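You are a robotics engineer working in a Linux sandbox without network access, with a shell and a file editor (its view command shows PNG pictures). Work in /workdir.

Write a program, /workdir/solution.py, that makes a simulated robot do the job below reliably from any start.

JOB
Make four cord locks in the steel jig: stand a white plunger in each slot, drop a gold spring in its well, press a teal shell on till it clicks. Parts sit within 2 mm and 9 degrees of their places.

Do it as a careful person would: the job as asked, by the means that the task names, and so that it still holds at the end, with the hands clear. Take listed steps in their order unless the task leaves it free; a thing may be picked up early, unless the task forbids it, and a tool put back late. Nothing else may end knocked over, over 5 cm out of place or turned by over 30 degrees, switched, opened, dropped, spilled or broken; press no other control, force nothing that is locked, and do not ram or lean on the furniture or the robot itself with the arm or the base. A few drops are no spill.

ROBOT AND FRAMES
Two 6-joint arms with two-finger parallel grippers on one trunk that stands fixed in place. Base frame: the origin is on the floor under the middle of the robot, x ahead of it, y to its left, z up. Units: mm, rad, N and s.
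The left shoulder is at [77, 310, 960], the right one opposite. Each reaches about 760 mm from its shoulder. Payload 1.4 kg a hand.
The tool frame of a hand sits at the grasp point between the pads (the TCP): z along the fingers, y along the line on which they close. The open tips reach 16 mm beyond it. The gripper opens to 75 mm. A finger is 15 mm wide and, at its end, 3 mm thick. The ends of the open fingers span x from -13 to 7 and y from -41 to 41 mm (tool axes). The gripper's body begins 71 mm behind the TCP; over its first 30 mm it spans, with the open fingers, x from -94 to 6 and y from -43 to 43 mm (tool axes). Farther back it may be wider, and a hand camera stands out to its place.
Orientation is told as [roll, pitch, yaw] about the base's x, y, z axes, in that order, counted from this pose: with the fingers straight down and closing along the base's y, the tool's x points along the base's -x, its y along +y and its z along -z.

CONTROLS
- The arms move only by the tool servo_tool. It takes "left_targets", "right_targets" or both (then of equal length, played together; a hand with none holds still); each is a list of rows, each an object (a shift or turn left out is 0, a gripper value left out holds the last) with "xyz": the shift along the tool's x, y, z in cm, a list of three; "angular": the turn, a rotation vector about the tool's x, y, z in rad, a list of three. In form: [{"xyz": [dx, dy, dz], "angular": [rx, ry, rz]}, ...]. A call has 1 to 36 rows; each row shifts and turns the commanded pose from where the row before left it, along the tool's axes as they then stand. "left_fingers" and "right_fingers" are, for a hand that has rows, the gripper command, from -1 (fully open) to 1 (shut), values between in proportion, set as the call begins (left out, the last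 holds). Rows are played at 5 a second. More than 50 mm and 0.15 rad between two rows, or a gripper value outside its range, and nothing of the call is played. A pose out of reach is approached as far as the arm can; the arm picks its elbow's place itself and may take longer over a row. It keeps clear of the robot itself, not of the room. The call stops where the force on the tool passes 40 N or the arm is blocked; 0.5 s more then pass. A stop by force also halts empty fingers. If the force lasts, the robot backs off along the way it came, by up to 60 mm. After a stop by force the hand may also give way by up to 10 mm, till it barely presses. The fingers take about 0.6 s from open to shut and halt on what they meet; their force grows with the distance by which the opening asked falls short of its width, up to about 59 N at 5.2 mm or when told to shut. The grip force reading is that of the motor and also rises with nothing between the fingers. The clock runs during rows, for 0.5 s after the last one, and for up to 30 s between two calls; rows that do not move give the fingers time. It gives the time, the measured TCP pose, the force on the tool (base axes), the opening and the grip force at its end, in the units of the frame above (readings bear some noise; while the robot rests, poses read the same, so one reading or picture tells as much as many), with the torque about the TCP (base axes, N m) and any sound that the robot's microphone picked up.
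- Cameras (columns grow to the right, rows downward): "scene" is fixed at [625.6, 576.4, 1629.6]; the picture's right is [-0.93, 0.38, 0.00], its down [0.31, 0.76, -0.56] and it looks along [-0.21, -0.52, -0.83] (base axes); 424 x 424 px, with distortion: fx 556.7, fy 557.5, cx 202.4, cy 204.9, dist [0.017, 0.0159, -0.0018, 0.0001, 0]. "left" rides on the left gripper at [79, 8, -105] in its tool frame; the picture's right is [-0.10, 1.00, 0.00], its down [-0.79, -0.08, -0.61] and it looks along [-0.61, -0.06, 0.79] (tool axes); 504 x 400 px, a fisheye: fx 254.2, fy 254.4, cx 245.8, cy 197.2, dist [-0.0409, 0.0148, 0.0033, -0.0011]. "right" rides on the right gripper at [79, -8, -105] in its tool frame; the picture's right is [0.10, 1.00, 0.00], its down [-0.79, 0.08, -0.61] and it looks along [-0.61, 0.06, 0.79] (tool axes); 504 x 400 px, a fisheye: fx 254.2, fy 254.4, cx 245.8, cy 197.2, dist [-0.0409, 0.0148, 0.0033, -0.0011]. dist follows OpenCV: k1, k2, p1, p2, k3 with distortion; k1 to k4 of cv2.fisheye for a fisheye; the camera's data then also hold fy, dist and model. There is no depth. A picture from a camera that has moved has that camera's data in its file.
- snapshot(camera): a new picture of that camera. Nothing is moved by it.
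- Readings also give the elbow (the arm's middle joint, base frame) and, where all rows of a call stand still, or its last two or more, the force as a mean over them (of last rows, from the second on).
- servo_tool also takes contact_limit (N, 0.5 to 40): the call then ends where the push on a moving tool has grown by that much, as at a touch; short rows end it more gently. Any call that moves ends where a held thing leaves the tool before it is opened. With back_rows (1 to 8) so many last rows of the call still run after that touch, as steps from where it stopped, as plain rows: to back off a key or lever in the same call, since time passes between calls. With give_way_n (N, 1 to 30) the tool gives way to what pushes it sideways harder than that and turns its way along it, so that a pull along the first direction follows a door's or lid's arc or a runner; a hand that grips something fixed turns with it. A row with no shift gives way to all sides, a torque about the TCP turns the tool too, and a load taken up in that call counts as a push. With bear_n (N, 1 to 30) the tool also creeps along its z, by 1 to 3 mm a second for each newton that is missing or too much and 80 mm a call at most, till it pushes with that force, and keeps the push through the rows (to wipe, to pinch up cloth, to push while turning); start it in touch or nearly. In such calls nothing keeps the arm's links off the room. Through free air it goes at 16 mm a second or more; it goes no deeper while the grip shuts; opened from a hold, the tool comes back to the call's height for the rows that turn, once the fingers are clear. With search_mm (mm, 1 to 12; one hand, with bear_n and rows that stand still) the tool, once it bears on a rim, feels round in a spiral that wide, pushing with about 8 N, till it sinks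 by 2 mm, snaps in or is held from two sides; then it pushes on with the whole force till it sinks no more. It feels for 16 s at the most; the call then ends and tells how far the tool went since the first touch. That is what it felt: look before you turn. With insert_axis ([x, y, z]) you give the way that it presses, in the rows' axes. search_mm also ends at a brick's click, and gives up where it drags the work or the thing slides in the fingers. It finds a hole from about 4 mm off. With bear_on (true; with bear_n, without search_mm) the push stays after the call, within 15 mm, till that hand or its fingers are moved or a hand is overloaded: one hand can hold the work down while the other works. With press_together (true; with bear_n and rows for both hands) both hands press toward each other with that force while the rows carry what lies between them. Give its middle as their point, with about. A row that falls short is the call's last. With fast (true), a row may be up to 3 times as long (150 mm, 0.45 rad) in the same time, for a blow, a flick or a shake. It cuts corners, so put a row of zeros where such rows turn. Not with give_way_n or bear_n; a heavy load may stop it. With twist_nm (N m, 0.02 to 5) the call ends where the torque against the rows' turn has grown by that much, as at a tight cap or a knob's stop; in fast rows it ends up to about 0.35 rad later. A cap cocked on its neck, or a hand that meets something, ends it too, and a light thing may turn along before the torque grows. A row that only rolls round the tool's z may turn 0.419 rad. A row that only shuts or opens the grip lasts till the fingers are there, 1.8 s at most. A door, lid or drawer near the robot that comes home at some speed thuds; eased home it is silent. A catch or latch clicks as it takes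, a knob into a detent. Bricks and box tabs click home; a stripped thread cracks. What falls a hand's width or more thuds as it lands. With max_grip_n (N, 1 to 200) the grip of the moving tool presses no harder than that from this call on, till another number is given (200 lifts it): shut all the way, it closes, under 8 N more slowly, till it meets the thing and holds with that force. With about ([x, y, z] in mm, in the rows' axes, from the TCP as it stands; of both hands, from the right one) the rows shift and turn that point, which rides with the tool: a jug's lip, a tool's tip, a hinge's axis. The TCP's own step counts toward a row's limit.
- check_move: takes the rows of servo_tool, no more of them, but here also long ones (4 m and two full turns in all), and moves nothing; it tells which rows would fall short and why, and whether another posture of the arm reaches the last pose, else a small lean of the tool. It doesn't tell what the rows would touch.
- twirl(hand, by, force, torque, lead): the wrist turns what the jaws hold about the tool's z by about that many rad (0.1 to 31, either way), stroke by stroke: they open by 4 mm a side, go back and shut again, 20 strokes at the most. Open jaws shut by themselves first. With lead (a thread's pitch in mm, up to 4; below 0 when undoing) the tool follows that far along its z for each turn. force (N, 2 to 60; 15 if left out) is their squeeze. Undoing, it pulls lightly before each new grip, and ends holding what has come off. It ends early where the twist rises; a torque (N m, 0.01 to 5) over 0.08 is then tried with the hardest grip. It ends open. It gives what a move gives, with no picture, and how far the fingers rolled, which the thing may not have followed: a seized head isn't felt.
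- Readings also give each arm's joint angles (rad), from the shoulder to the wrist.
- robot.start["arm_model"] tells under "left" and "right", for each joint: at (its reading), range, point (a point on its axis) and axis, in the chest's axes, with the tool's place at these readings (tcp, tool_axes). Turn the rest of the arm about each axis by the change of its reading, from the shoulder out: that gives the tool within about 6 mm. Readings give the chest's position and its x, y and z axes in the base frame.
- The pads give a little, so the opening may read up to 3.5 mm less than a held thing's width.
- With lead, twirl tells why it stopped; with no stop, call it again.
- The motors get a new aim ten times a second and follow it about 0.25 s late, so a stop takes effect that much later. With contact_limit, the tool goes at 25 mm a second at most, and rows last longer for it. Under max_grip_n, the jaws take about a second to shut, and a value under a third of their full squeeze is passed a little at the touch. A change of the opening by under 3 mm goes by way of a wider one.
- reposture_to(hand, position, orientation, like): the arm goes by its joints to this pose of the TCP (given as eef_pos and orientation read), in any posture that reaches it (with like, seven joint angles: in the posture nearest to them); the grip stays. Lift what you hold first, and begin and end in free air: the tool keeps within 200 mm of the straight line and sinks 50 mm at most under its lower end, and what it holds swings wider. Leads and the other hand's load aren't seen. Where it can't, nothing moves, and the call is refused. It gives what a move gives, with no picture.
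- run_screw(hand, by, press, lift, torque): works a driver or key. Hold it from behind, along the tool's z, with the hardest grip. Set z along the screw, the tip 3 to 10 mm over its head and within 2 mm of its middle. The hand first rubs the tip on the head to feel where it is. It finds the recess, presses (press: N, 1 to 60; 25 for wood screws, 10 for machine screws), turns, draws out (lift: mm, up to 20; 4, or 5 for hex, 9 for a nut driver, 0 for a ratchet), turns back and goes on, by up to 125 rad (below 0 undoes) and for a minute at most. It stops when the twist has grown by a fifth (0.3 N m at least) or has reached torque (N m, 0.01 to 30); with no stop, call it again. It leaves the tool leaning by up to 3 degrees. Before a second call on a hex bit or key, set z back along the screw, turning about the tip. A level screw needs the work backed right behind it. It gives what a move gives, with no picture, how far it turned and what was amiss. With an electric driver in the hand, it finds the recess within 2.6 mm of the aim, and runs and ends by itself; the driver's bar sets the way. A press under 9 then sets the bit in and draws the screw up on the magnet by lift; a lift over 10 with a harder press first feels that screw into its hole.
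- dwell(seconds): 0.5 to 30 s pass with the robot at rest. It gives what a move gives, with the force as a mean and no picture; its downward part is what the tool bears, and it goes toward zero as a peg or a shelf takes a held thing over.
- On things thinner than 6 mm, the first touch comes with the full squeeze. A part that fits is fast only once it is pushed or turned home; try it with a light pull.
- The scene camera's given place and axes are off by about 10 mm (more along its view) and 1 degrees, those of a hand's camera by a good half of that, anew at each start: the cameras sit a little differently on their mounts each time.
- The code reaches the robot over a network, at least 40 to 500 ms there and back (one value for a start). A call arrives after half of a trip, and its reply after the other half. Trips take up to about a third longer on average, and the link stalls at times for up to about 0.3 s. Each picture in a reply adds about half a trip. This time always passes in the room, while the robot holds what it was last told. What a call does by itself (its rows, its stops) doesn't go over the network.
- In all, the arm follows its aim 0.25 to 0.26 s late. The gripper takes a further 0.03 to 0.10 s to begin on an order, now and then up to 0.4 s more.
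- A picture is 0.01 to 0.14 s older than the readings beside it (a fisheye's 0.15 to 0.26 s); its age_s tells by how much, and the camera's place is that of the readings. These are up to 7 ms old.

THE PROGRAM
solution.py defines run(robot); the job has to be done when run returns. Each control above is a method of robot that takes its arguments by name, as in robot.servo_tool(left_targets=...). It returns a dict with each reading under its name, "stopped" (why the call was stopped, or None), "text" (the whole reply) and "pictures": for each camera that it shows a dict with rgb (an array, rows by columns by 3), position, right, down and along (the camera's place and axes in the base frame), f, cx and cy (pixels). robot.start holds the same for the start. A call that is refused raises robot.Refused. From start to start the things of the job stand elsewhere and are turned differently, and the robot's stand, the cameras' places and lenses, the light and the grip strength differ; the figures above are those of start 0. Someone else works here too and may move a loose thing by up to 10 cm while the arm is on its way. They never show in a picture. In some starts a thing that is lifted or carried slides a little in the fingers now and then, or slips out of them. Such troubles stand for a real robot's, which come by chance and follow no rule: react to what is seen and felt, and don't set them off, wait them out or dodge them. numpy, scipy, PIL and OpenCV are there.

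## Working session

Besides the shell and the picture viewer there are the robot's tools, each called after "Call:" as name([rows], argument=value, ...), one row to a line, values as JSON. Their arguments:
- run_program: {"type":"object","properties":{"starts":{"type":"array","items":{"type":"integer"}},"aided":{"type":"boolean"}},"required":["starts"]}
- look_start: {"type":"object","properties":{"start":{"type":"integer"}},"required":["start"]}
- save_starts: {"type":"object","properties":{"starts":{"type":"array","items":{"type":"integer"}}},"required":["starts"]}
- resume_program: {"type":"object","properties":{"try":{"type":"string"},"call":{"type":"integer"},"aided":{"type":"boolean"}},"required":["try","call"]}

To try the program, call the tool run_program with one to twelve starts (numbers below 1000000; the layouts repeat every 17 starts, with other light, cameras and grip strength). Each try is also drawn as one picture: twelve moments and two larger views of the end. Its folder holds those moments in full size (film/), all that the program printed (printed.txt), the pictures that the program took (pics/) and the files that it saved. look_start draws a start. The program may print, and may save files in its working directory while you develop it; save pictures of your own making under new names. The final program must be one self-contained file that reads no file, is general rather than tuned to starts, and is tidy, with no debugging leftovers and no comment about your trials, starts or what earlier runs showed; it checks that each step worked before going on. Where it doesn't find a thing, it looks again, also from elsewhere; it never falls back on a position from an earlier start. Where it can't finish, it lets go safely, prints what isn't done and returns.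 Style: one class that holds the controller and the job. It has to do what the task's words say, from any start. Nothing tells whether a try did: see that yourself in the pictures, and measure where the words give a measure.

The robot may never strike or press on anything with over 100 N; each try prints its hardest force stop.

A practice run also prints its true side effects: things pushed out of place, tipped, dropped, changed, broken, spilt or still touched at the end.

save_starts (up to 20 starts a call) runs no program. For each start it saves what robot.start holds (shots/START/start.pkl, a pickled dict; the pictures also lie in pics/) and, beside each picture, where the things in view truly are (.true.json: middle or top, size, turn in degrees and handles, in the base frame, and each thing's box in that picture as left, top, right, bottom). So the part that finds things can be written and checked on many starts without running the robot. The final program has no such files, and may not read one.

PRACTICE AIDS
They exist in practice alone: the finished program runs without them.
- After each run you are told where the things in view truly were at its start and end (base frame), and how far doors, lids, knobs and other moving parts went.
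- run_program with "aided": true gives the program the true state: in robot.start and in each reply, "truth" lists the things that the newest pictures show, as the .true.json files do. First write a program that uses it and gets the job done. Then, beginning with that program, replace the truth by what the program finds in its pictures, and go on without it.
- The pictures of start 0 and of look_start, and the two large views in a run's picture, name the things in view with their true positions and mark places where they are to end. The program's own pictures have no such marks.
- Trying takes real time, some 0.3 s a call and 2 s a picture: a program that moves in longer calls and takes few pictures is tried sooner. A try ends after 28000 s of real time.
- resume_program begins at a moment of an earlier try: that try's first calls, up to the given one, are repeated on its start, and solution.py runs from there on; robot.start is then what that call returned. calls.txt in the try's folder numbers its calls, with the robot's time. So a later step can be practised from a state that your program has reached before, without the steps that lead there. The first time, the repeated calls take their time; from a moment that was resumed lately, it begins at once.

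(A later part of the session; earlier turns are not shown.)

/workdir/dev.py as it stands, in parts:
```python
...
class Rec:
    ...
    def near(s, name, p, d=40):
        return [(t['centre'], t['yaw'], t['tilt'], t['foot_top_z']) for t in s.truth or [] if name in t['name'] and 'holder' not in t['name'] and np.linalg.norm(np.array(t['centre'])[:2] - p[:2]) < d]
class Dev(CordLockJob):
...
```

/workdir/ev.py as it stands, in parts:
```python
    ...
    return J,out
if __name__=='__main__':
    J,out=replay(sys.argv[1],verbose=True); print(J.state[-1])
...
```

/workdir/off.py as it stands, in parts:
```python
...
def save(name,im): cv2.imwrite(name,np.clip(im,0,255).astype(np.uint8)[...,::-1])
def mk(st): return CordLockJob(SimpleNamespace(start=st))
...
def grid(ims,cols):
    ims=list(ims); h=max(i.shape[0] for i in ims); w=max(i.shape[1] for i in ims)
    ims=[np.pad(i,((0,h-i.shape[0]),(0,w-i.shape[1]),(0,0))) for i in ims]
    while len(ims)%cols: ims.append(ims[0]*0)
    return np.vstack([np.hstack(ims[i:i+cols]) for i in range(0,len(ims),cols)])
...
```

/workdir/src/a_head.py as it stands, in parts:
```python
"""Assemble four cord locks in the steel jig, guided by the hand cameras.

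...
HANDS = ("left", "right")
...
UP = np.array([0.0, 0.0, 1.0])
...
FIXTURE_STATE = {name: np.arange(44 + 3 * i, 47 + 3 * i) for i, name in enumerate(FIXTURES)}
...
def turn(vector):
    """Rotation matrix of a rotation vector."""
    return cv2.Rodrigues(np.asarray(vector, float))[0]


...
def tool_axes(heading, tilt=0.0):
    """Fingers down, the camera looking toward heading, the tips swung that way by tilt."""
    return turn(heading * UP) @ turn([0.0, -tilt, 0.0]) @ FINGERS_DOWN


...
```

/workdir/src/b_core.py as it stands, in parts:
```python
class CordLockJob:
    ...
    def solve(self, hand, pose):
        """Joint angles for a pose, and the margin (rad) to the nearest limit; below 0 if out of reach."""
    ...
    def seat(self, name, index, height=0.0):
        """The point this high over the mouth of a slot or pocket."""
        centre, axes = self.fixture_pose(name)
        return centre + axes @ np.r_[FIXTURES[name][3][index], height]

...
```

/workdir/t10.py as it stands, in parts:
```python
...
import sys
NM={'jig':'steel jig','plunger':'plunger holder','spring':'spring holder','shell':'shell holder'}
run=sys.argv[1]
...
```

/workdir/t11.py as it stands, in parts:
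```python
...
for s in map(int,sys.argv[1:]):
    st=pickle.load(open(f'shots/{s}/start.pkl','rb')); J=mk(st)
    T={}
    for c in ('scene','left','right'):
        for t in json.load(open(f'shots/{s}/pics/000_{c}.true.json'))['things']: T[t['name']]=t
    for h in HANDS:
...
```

View /workdir/pics/m.png

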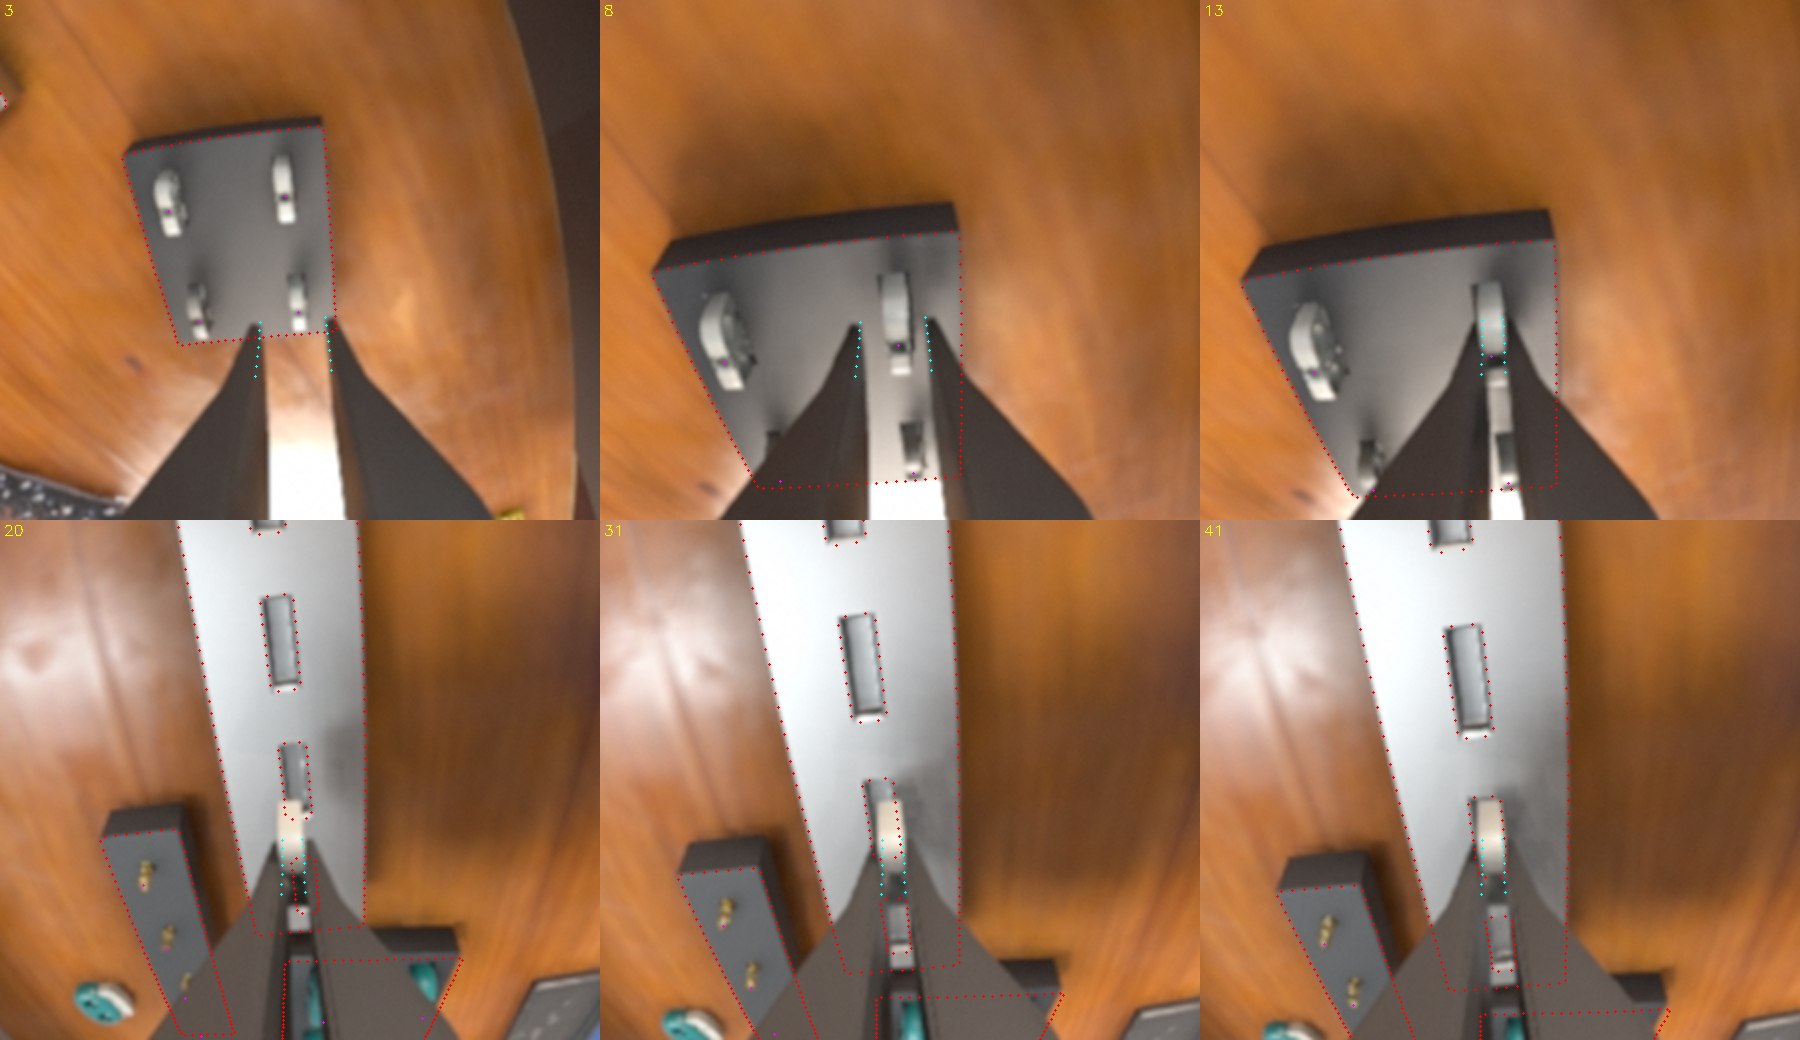

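```bash
cd /workdir; cat > reach.py <<'E'
from off import *
NM={'jig':'steel jig','plunger':'plunger holder','spring':'spring holder','shell':'shell holder'}
GRIP=np.array([1.0,0,13.0])
def layout(s):
    st=pickle.load(open(f'shots/{s}/start.pkl','rb')); J=mk(st); T={}
    for c in ('scene','left','right'):
        for t in json.load(open(f'shots/{s}/pics/000_{c}.true.json'))['things']: T[t['name']]=t
    for n in NM: J.state[FIXTURE_STATE[n]]=[*T[NM[n]]['centre'][:2],np.radians(T[NM[n]]['yaw'])]
    return J,T
def mint(J,h,p,ys):
    for t in range(0,46,3):
        for y in ys:
            R=tool_axes(y,np.radians(t))
            if all(J.solve(h,(p+z*UP-R@GRIP,R))[1]>0.0 for z in (0,25)): return t
    return 99
if __name__=='__main__':
  for s in range(17):
    J,T=layout(s); print('layout',s)
    for h in HANDS:
        o=''
        for n,z in (('jig',18),('plunger',8),('shell',11)):
            y=J.state[FIXTURE_STATE[n]][2]
            for g,d in (('T',0),('L',np.pi/2)): o+=f' {n[:3]}{g}:'+','.join('%2d'%mint(J,h,J.seat(n,i,z),[y+d,y+d+np.pi]) for i in range(4))
        for n in ('jig','spring'): o+=f' {n[:3]}*:'+','.join('%2d'%mint(J,h,J.seat(n,i,15),np.arange(0,6.28,0.26)) for i in range(4))
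        print(' ',h[0],o.replace('99','--'))
E
python3 reach.py
```

```text
layout 0
  l  jigT:--,--,--,-- jigL:42,--,--,-- pluT: 0, 0, 0, 0 pluL: 0, 0, 0, 0 sheT:27,42,39,-- sheL:24,33,39,-- jig*:39,45,--,-- spr*: 0, 0, 0,15
  r  jigT:45,39,30,24 jigL:27,21,18,15 pluT:--,--,--,-- pluL:--,--,--,-- sheT: 0, 0, 0, 0 sheL: 0, 9, 0, 3 jig*:24,21,18, 0 spr*:--,45,39,33
layout 1
  l  jigT: 0, 0, 0, 0 jigL: 0, 0, 0, 0 pluT: 0, 0, 0, 0 pluL: 0, 0, 0, 0 sheT:27,39,39,-- sheL:24,36,42,-- jig*: 0, 0, 0, 0 spr*: 0, 0, 0, 0
  r  jigT:15, 6, 0, 0 jigL:18, 6, 0, 0 pluT:27,33,12,21 pluL:42,--,15,24 sheT: 0, 0, 0, 0 sheL: 0, 0, 0, 0 jig*: 0, 0, 0, 0 spr*: 0, 0, 0, 0
layout 2
  l  jigT: 0, 0, 0, 9 jigL: 0, 0, 0, 9 pluT: 0, 0, 0, 0 pluL: 0, 0, 0, 0 sheT:33,36,45,-- sheL:--,--,--,-- jig*: 0, 0, 0, 0 spr*: 0, 0, 0, 0
  r  jigT: 6, 0, 0, 0 jigL: 6, 0, 0, 0 pluT:24,33, 9,21 pluL:27,36, 9,21 sheT: 0, 0, 0, 0 sheL: 0, 0, 0, 0 jig*: 0, 0, 0, 0 spr*: 0, 0, 0, 0
layout 3
  l  jigT: 0, 0, 0, 0 jigL: 0, 0, 0, 0 pluT: 0, 0, 0, 0 pluL: 0, 0, 0, 0 sheT: 6,15,18,30 sheL: 6,15,21,30 jig*: 0, 0, 0, 0 spr*: 0, 0, 0, 0
  r  jigT: 9, 0, 0, 0 jigL: 6, 0, 0, 0 pluT:33,36,21,21 pluL:--,--,--,-- sheT: 0, 0, 0, 0 sheL: 0, 0, 0, 0 jig*: 0, 0, 0, 0 spr*: 0, 0, 0, 0
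layout 4
  l  jigT: 0, 0, 0, 0 jigL: 0, 0, 0, 0 pluT: 0, 0, 0, 0 pluL: 0, 0, 0, 0 sheT: 0, 0, 6,12 sheL: 0, 0, 0,15 jig*: 0, 0, 0, 0 spr*: 0, 0, 0, 0
  r  jigT:42,30,21,12 jigL:--,--,39, 0 pluT:45,--,30,39 pluL:--,--,--,-- sheT: 0, 0, 0, 0 sheL: 0, 0, 0, 0 jig*:39,30,21, 0 spr*: 0, 0, 0, 0
layout 5
  l  jigT: 0, 0, 9,18 jigL: 0, 0, 9,18 pluT: 0, 0, 0, 0 pluL: 0, 0, 0, 0 sheT:33,36,--,-- sheL:--,--,--,-- jig*: 0, 0, 0,18 spr*: 0, 0, 0, 0
  r  jigT:39,30,21, 0 jigL:30,24,18,12 pluT:36,42,21,30 pluL:--,--,27,36 sheT: 0, 0, 0, 0 sheL: 0, 9, 0,12 jig*:27,21,15, 0 spr*:18, 0, 0, 0
layout 6
  l  jigT:--,--,39,30 jigL:--,--,42,30 pluT: 0, 0, 0, 0 pluL: 0, 0, 0, 0 sheT:--,--,--,-- sheL:--,--,--,-- jig*:--,39,33,24 spr*: 0, 0, 0, 0
  r  jigT:33,24,15, 3 jigL:--,--, 0, 0 pluT:--,--,42,-- pluL:--,--,33,45 sheT: 0,42, 0,-- sheL: 6,18, 3,15 jig*:33,24, 0, 0 spr*: 0, 0, 0, 0
layout 7
  l  jigT: 0, 0, 0, 0 jigL: 0, 0, 0, 0 pluT: 0, 0, 0, 0 pluL: 0, 0, 0, 0 sheT:12,18,27,30 sheL: 0,27,--,-- jig*: 0, 0, 0, 0 spr*: 0, 0, 0, 0
  r  jigT: 9, 0, 0, 0 jigL: 6, 0, 0, 0 pluT:33,--,21,42 pluL:30,39,18,30 sheT: 0, 0, 0, 0 sheL: 0, 0, 0, 0 jig*: 0, 0, 0, 0 spr*: 0, 0, 0, 0
layout 8
  l  jigT: 3,12,21,33 jigL: 3,12,21,33 pluT: 0, 0, 0, 0 pluL: 0, 0, 0, 0 sheT:--,--,--,-- sheL:--,--,--,-- jig*: 0, 0,18,27 spr*: 0, 0, 0, 0
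  r  jigT: 6, 0, 0, 0 jigL: 6, 0, 0, 0 pluT:24,33, 9,21 pluL:24,33, 9,21 sheT: 0, 0, 0, 0 sheL: 0, 0, 0, 0 jig*: 0, 0, 0, 0 spr*: 0, 0, 0, 0
layout 9
  l  jigT: 0, 0, 0, 0 jigL: 0, 0, 0, 0 pluT: 0, 0, 0, 0 pluL: 0, 0, 0, 0 sheT: 9,24,21,36 sheL: 9,21,21,33 jig*: 0, 0, 0, 0 spr*: 0, 0, 0, 0
  r  jigT: 9, 0, 0, 0 jigL: 6, 0, 0, 0 pluT:18,21, 6, 9 pluL:--,--, 0, 0 sheT: 0, 0, 0, 0 sheL: 0, 0, 0, 0 jig*: 0, 0, 0, 0 spr*: 0, 0, 0, 0Traceback (most recent call last):
  File "/workdir/reach.py", line 18, in <module>
    J,T=layout(s); print('layout',s)
        ~~~~~~^^^
  File "/workdir/reach.py", line 8, in layout
    for n in NM: J.state[FIXTURE_STATE[n]]=[*T[NM[n]]['centre'][:2],np.radians(T[NM[n]]['yaw'])]
                                             ~^^^^^^^
KeyError: 'plunger holder'
```

```bash
cd /workdir; python3 - <<'E'
s=open('reach.py').read()
s=s.replace("    for n in NM: J.state","    for t in st.get('truth') or []: T.setdefault(t['name'],t)\n    for n in NM:\n        if NM[n] not in T: print('missing',s,n); T[NM[n]]={'centre':[300,150,749],'yaw':-90}\n    for n in NM: J.state").replace("for s in range(17)","for s in range(10,17)")
open('reach.py','w').write(s)
E
python3 reach.py; python3 - <<'E'
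from reach import *
ims=[]
for s in (0,6,14,11,13,15):
    J,T=layout(s); im=np.full((600,640,3),255,np.float32)
    P=lambda p:(int(320-p[1]*0.75),int(640-p[0]*0.75))
    for c in ('scene','left','right'):
      for t in json.load(open(f'shots/{s}/pics/000_{c}.true.json'))['things']:
        if t.get('tilt',0)>5 and 0: continue
        q=np.array([[-1,-1],[1,-1],[1,1],[-1,1]])*np.array(t['size'][:2])/2@turn(np.radians(t['yaw'])*UP)[:2,:2].T+t['centre'][:2]
        cv2.polylines(im,[np.array([P(p) for p in q])],True,(0,0,0))
        if t['size'][0]>36 or 'lock' in t['name']: cv2.putText(im,t['name'][:12]+' %d'%t['foot_top_z'][1],P(t['centre']),0,0.35,(200,0,0))
    for y in (300,-300): cv2.circle(im,P((60,y)),400,(0,0,255))
    cv2.putText(im,str(s),(10,30),0,1,(0,0,0)); ims.append(im[:560])
save('pics/m.png',grid(ims,3))
E
```

```text
missing 10 plunger
layout 10
  l  jigT: 0, 0, 0, 0 jigL: 0, 0, 0, 0 pluT: 0, 0, 0, 0 pluL: 0, 0, 0, 0 sheT:21,27,33,39 sheL:30,39,--,-- jig*: 0, 0, 0, 0 spr*: 0, 0, 0, 0
  r  jigT: 0, 0, 0, 0 jigL: 0, 0, 0, 0 pluT:12,18, 0, 3 pluL: 0, 0, 0, 0 sheT: 0, 0, 0, 0 sheL: 0, 0, 0, 0 jig*: 0, 0, 0, 0 spr*: 0, 0, 0, 0
layout 11
  l  jigT:18,27,36,45 jigL:15,24,33,42 pluT: 0, 0, 0, 3 pluL: 0, 0, 0, 3 sheT:--,--,--,-- sheL:--,--,--,-- jig*: 0,21,27,33 spr*: 0, 0,21,24
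  r  jigT:21, 0, 0, 0 jigL:18,12, 6, 3 pluT:42,--,30,-- pluL:27,39,21,30 sheT: 0, 0, 0, 0 sheL: 6,15, 0, 9 jig*:18, 0, 0, 0 spr*: 0, 0, 0, 0
layout 12
  l  jigT: 0, 0, 0, 0 jigL: 0, 0, 0, 0 pluT: 0, 0, 0, 0 pluL: 0, 0, 0, 0 sheT:18,27,33,39 sheL:24,33,--,-- jig*: 0, 0, 0, 0 spr*: 0, 0, 0, 0
  r  jigT:27,18, 6, 0 jigL:33,18, 6, 0 pluT:45,--,30,33 pluL:--,--,--,-- sheT: 0, 0, 0, 0 sheL: 0, 0, 0, 0 jig*:24,15, 0, 0 spr*: 0, 0, 0, 0
layout 13
  l  jigT: 0, 0, 0, 0 jigL: 0, 0, 0, 0 pluT: 0, 0, 0, 0 pluL: 0, 0, 0, 0 sheT: 0, 3,15,15 sheL: 0, 0,--,-- jig*: 0, 0, 0, 0 spr*: 0, 0, 0, 0
  r  jigT:--,36,27,18 jigL:--,--,--,-- pluT:30,36,18,24 pluL:--,--,24,33 sheT: 0, 0, 0, 0 sheL: 0, 0, 0, 0 jig*:--,36,27,18 spr*: 0, 0, 0, 0
layout 14
  l  jigT:--,--,--,-- jigL:--,--,--,-- pluT: 0, 0, 0,12 pluL: 0, 3, 3,12 sheT:--,--,--,-- sheL:--,--,--,-- jig*:39,--,--,-- spr*:18,21,27,30
  r  jigT: 9,21,30,39 jigL: 0,42,--,-- pluT:39,--,30,-- pluL:27,39,18,30 sheT: 0,24, 0, 0 sheL: 6,18, 0,12 jig*: 0,18,30,39 spr*: 0, 0, 0, 0
layout 15
  l  jigT: 0, 0, 0, 0 jigL: 0, 0, 0, 0 pluT: 0, 0, 0, 0 pluL: 0, 0, 0, 0 sheT: 0, 3,12,18 sheL: 0, 0, 0,24 jig*: 0, 0, 0, 0 spr*: 0, 0, 0, 0
  r  jigT:39,--,--,-- jigL:--,--,--,-- pluT:--,--,--,-- pluL:--,--,--,-- sheT: 0,--, 0,-- sheL:12,21, 9,21 jig*:33,42,--,-- spr*:21, 0, 0, 0
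layout 16
  l  jigT: 0,18,27,36 jigL: 9,15,21,30 pluT: 0, 0, 0, 0 pluL: 0, 0, 0, 0 sheT:42,--,--,-- sheL:--,--,--,-- jig*: 0, 0,21,27 spr*: 0, 0, 0, 0
  r  jigT:33,24, 0, 0 jigL:27,18,12, 6 pluT:30,33,18,21 pluL:--,--,--,-- sheT: 0, 0, 0, 0 sheL: 0, 0, 0, 3 jig*:24,18, 0, 0 spr*: 0, 0, 0, 0Traceback (most recent call last):
  File "<stdin>", line 9, in <module>
KeyError: 'size'
```

View /workdir/pics/m.png

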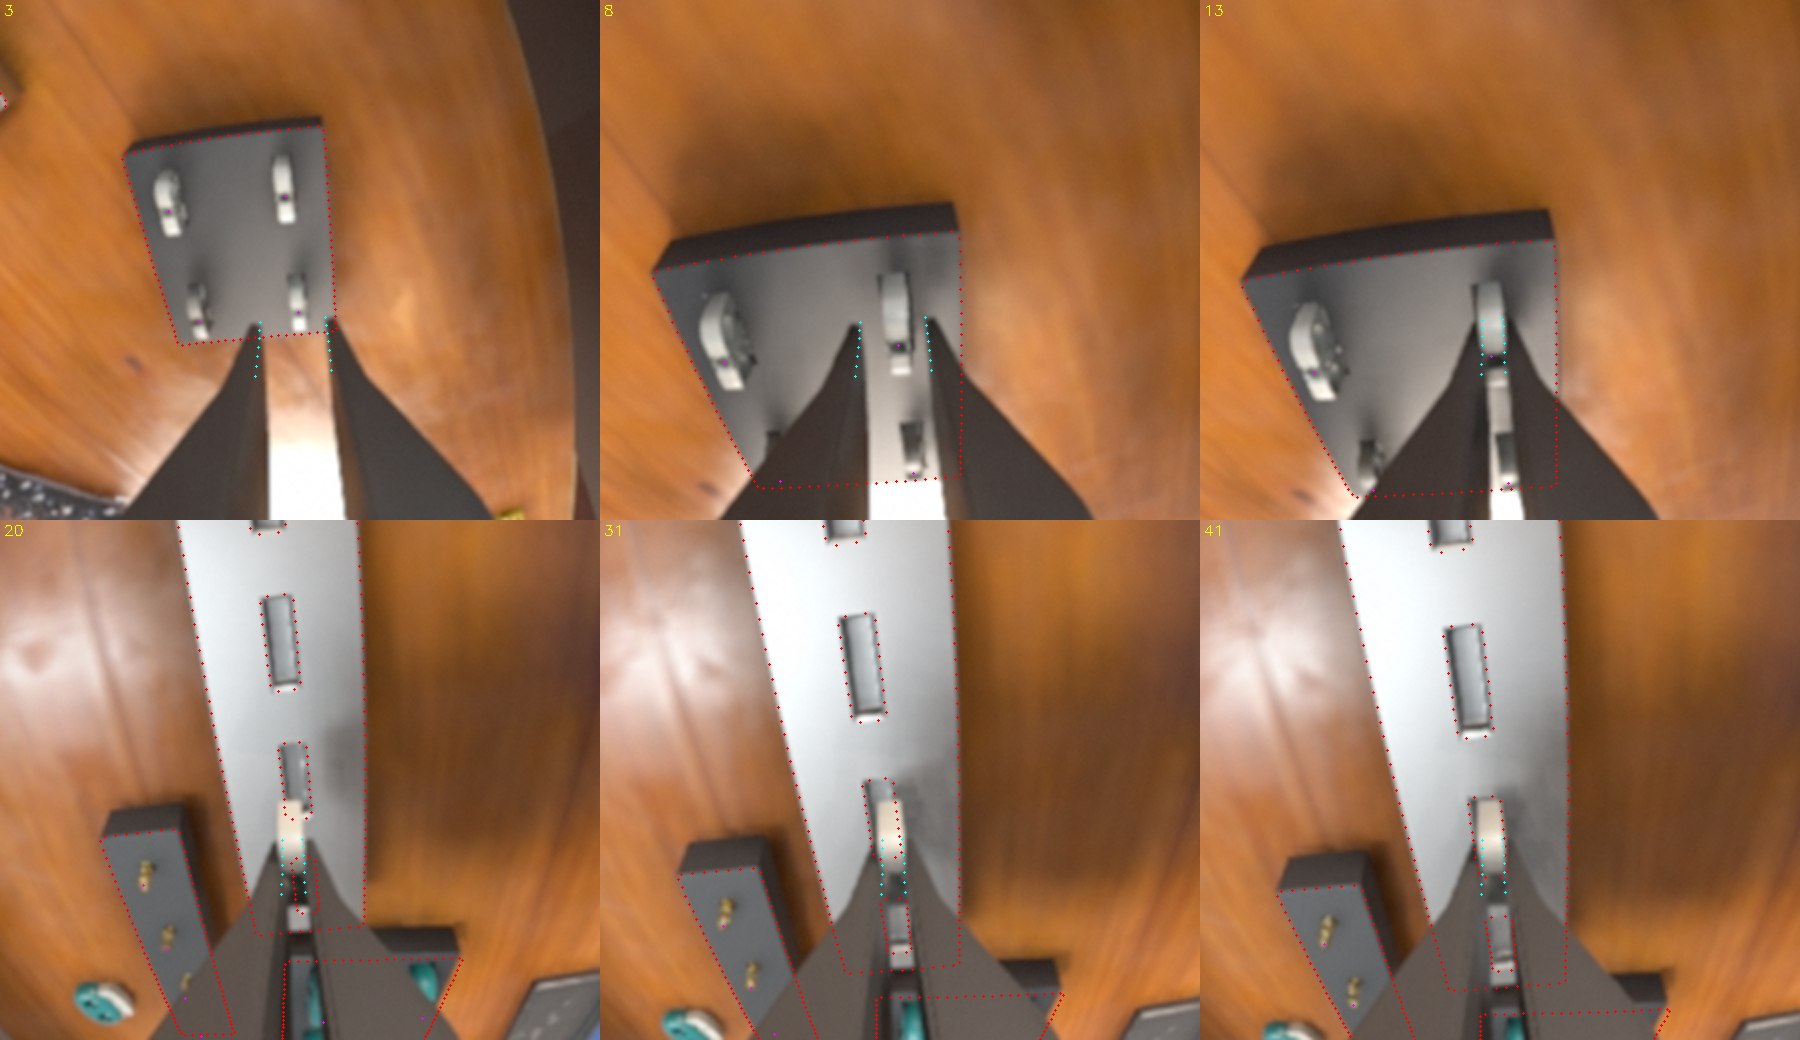

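```bash
cd /workdir && ls && cat build.sh src/build.sh 2>/dev/null; cat src/a_head.py src/b_core.py
```

```text
build.sh
dev.py
ev.py
job.py
kin.py
lay.py
mk.sh
mont.py
off.py
pics
reach.py
runs
shots
solution.py
src
start0
t1.py
t10.py
t11.py
t12.py
t13.py
t2.py
t3.py
t4.py
t5.py
t6.py
t7.py
t8.py
t9.py
v1.py
v2.py
v3.py
vis.py
x1.py
x2.py
xbase.py
xcommon.py
cd /workdir; cat src/[a-y]_*.py > job.py
"""Assemble four cord locks in the steel jig, guided by the hand cameras.

Lengths are in mm and angles in rad. A pose is a pair (position, 3x3 axes). "Read" poses are what
the motors report; "true" poses are the filter's estimate of where the hand really is.
"""
from types import SimpleNamespace

import cv2
import numpy as np
from scipy import ndimage
from scipy.spatial.transform import Rotation

HANDS = ("left", "right")
SIDE = {"left": 1.0, "right": -1.0}
JOINTS = [0, 1, 3, 4, 5, 6]
UP = np.array([0.0, 0.0, 1.0])
FINGERS_DOWN = np.diag([-1.0, 1.0, -1.0])
MAX_OPENING = 75.0
TIP = 16.0  # how far the fingertips reach beyond the TCP
TABLE_GUESS = 740.0  # only the starting value of the filter

# Length, width, height, and the places of the slots or pockets.
POCKETS = [(x, y) for x in (-30.0, 30.0) for y in (-24.0, 24.0)]
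FIXTURES = {
    "jig": (188.0, 44.0, 20.6, [(x, 0.0) for x in (-69.0, -23.0, 23.0, 69.0)]),
    "plunger": (110.0, 84.0, 18.0, POCKETS),
    "spring": (140.0, 30.0, 18.0, [(x, 0.0) for x in (-54.0, -18.0, 18.0, 54.0)]),
    "shell": (110.0, 84.0, 18.0, POCKETS),
}

# Length, width and height of a part, and the depth of its pocket.
PARTS = {"plunger": (26.0, 6.0, 19.0, 6.0), "spring": (4.0, 4.0, 16.0, 6.0), "shell": (35.0, 11.0, 24.0, 7.0)}
SEATED = {"plunger": -5.5, "spring": 2.4, "shell": 0.2}  # height of a fitted part's foot over the jig's top
SLOT = (28.5, 8.5)  # mouth of a slot in the jig
SIGHT = 480.0  # farthest distance at which a fixture is measured

# Filter state: for each arm its camera mount, joint offsets, sag and a local remainder;
# then x, y and yaw of each fixture, and the table's height.
ARM_SPREAD = np.r_[[2.0] * 3, [0.008] * 3, [0.03] * 6, [0.01] * 4, [0.8] * 3, [0.004] * 3]
ARM_STATE = {"left": np.arange(0, 22), "right": np.arange(22, 44)}
FIXTURE_STATE = {name: np.arange(44 + 3 * i, 47 + 3 * i) for i, name in enumerate(FIXTURES)}
TABLE_STATE = 56


def turn(vector):
    """Rotation matrix of a rotation vector."""
    return cv2.Rodrigues(np.asarray(vector, float))[0]


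def turn_of(matrix):
    """Rotation vector of a rotation matrix."""
    return Rotation.from_matrix(matrix).as_rotvec()


def tool_axes(heading, tilt=0.0):
    """Fingers down, the camera looking toward heading, the tips swung that way by tilt."""
    return turn(heading * UP) @ turn([0.0, -tilt, 0.0]) @ FINGERS_DOWN


def unit(vectors):
    return vectors / (np.linalg.norm(vectors, axis=-1, keepdims=True) + 1e-12)


def compose(frame, pose):
    """A pose that is told in a frame, in that frame's own surroundings."""
    return frame[0] + frame[1] @ pose[0], frame[1] @ pose[1]


def relative(pose, frame):
    """A pose told in another pose's frame."""
    return frame[1].T @ (pose[0] - frame[0]), frame[1].T @ pose[1]


def distance(pose, other):
    """How far apart two poses are, with a turn counted at a lever of 200 mm."""
    return np.linalg.norm(pose[0] - other[0]) + 200 * np.linalg.norm(turn_of(pose[1] @ other[1].T))


def outline(length, width, step=4.0):
    """Points on a level rectangle about the origin, with their tangents and outward normals."""
    points, tangents, normals = [], [], []
    for axis, half, offset in ((0, length / 2, width / 2), (1, width / 2, length / 2)):
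        for sign in (-1.0, 1.0):
            tangent, normal = np.eye(3)[axis], sign * np.eye(3)[1 - axis]
            for along in np.linspace(2 - half, half - 2, max(2, int(2 * half / step))):
                points.append(along * tangent + offset * normal)
                tangents.append(tangent)
                normals.append(normal)
    return np.array(points), np.array(tangents), np.array(normals)


def finger_thickness(z):
    """Thickness of a finger's front face at the tool's z."""
    return np.interp(z, [-55.0, -13.0, TIP], [24.4, 6.5, 1.3])


def sample(image, pixels):
    """Bilinear samples of an image at an array of (column, row) pairs."""
    flat = np.asarray(pixels, np.float32).reshape(-1, pixels.shape[-2], 2)
    values = cv2.remap(image, flat[..., 0], flat[..., 1], cv2.INTER_LINEAR, borderMode=cv2.BORDER_REPLICATE)
    return values.reshape(pixels.shape[:-1] + image.shape[2:])


def edge_field(image, blur):
    """Doubled direction of the colour edges as two channels; weak edges count less."""
    smooth = cv2.GaussianBlur(image, (0, 0), blur)
    gx, gy = (cv2.Sobel(smooth, cv2.CV_32F, dx, 1 - dx) / 8 for dx in (1, 0))
    xx, yy, xy = (gx * gx).sum(-1), (gy * gy).sum(-1), (gx * gy).sum(-1)
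    return np.stack([xx - yy, 2 * xy], -1) / (xx + yy + 30.0)[..., None]


def part_colour(name, colours, plate):
    """Which of these colours may be the named part's, seen against a plate of that colour."""
    red, green, blue = np.moveaxis(colours * (plate.mean() + 20) / (plate + 20), -1, 0)
    if name == "shell":
        return (green > 1.3 * red + 10) & (blue > red + 8) & (green > 0.8 * blue)
    if name == "spring":
        return (green > 1.25 * blue + 8) & (red > 0.9 * green) & (green > 0.68 * red)
    return (np.minimum(red, blue) > plate.mean() + 20) & (blue > 0.7 * red)


class GiveUp(Exception):
    """A step that could not be done."""


class CordLockJob:
    def __init__(self, robot):
        self.robot = robot
        self.reading = robot.start
        self.arms = {hand: self.build_arm(hand) for hand in HANDS}
        self.state = np.zeros(TABLE_STATE + 1)
        self.state[TABLE_STATE] = TABLE_GUESS
        self.spread = np.diag(np.r_[ARM_SPREAD, ARM_SPREAD, np.ones(12), 6.0] ** 2)
        self.found = set()
        self.stages = [0] * 4
        self.stock = {name: [0, 1, 2, 3] for name in PARTS}

    # ---------------------------------------------------------------- kinematics

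    def build_arm(self, hand):
        start = self.robot.start
        model, chest = start["arm_model"][hand], np.array(start["chest position"])
        arm = SimpleNamespace(
            at=np.array(model["at"])[JOINTS], limits=np.array(model["range"])[JOINTS],
            points=np.array(model["point"])[JOINTS] + chest, axes=unit(np.array(model["axis"])[JOINTS]),
            tool=(np.array(model["tcp"]) + chest, Rotation.from_matrix(np.array(model["tool_axes"]).T).as_matrix()))
        (tcp, axes), joint_axes, arm.upright = self.chain(arm, np.array([0, 0, 1, 1, 1, 0]) * np.pi / 2)
        arm.signs = np.sign([joint_axes[0, 2], joint_axes[4, 0], joint_axes[5, 2]])
        arm.wrist = axes.T @ (np.r_[arm.upright[5, :2], arm.upright[4, 2]] - tcp)
        arm.held = None
        arm.command = arm.last_look = position, axes = self.read_pose(hand)
        picture = start["pictures"][hand]
        camera_axes = Rotation.from_matrix(np.array([picture[key] for key in ("right", "down", "along")]).T)
        arm.mount = axes.T @ (picture["position"] - position), axes.T @ camera_axes.as_matrix()
        return arm

    @staticmethod
    def chain(arm, angles):
        """The tool's pose at these joint angles, with each joint's axis and a point on it."""
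        axes, shift, joint_axes, points = np.eye(3), np.zeros(3), [], []
        for axis, point, change in zip(arm.axes, arm.points, angles - arm.at):
            joint_axes.append(axes @ axis)
            points.append(axes @ point + shift)
            step = turn(axis * change)
            shift, axes = shift + axes @ (point - step @ point), axes @ step
        return (axes @ arm.tool[0] + shift, axes @ arm.tool[1]), np.array(joint_axes), np.array(points)

    def solve(self, hand, pose):
        """Joint angles for a pose, and the margin (rad) to the nearest limit; below 0 if out of reach."""
        arm = self.arms[hand]
        base, shoulder, elbow, wrist, knuckle = arm.upright[:5]
        centre = pose[0] + pose[1] @ arm.wrist - base
        azimuth = np.arctan2(centre[1], centre[0])
        pitch, roll, spin = Rotation.from_matrix(turn(-azimuth * UP) @ pose[1] @ FINGERS_DOWN).as_euler("YXZ")
        drop, forearm = wrist[2] - knuckle[2], wrist - elbow
        out = np.hypot(*centre[:2]) - (shoulder[0] - base[0]) + drop * np.sin(pitch)
        up = centre[2] + base[2] - shoulder[2] + drop * np.cos(pitch)
        upper, lower = elbow[2] - shoulder[2], np.linalg.norm(forearm)
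        cosine = (out ** 2 + up ** 2 - upper ** 2 - lower ** 2) / (2 * upper * lower)
        bend = np.arccos(np.clip(cosine, -1, 1))
        lean = np.arctan2(out, up) - np.arctan2(lower * np.sin(bend), upper + lower * np.cos(bend))
        fold = bend + np.arctan2(forearm[2], forearm[0])
        angles = np.array([azimuth * arm.signs[0], lean, fold, np.pi + pitch - lean - fold,
                           np.pi / 2 + roll * arm.signs[1], spin * arm.signs[2]])
        straight = (bend - 0.15) / 2 if cosine < 1 else -0.075 - (cosine - 1)
        return angles, min(straight, np.min(angles - arm.limits[:, 0]) - 0.03, np.min(arm.limits[:, 1] - angles) - 0.03)

    def read_pose(self, hand):
        axes = Rotation.from_euler("xyz", self.reading[hand + "_orientation"]).as_matrix() @ FINGERS_DOWN
        return np.array(self.reading[hand + "_eef_pos"], float), axes

    def posture(self, hand, read):
        """Joint angles of a read pose, and the weight's leverage on the four joints that sag."""
        angles = self.solve(hand, read)[0]
        (tcp, axes), joint_axes, points = self.chain(self.arms[hand], angles)
        weights = ((points[2], 1.5, 2), (points[3], 1.0, 3), (tcp + axes @ [-44.0, 0.0, -120.0], 1.0, 6))
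        levers = [sum(mass * (centre - points[j]) for centre, mass, link in weights if link > j) for j in range(1, 5)]
        return angles, (np.cross(levers, -UP) * joint_axes[1:5]).sum(1) / 100

    def tool_at(self, hand, posture, state):
        """True pose of the tool in a posture, for one value of the filter's state."""
        errors = state[ARM_STATE[hand]]
        angles = posture[0] + errors[6:12] + np.r_[0, errors[12:16] * posture[1], 0]
        position, axes = compose(self.chain(self.arms[hand], angles)[0], (errors[:3], turn(errors[3:6])))
        return position + errors[16:19], turn(errors[19:22]) @ axes

    def camera_at(self, hand, posture, state):
        return compose(self.tool_at(hand, posture, state), self.arms[hand].mount)

    def true_pose(self, hand, read=None):
        return self.tool_at(hand, self.posture(hand, read or self.read_pose(hand)), self.state)

    def read_for(self, hand, true):
        """What the motors will read when the tool truly has this pose."""
        read = true
        for _ in range(4):
            position, axes = self.true_pose(hand, read)
            model_position, model_axes = self.chain(self.arms[hand], self.solve(hand, read)[0])[0]
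            read = model_position + true[0] - position, true[1] @ axes.T @ model_axes
        return read

    # ---------------------------------------------------------------- fixtures

    def fixture_pose(self, name, state=None):
        """Middle of a fixture's top face, and its axes."""
        state = self.state if state is None else state
        x, y, yaw = state[FIXTURE_STATE[name]]
        return np.array([x, y, state[TABLE_STATE] + FIXTURES[name][2]]), turn(yaw * UP)

    def seat(self, name, index, height=0.0):
        """The point this high over the mouth of a slot or pocket."""
        centre, axes = self.fixture_pose(name)
        return centre + axes @ np.r_[FIXTURES[name][3][index], height]

    def loosen(self, name, shift, angle):
        """Allow for a fixture having been nudged."""
        index = FIXTURE_STATE[name]
        self.spread[index, index] += np.array([shift, shift, angle]) ** 2
```

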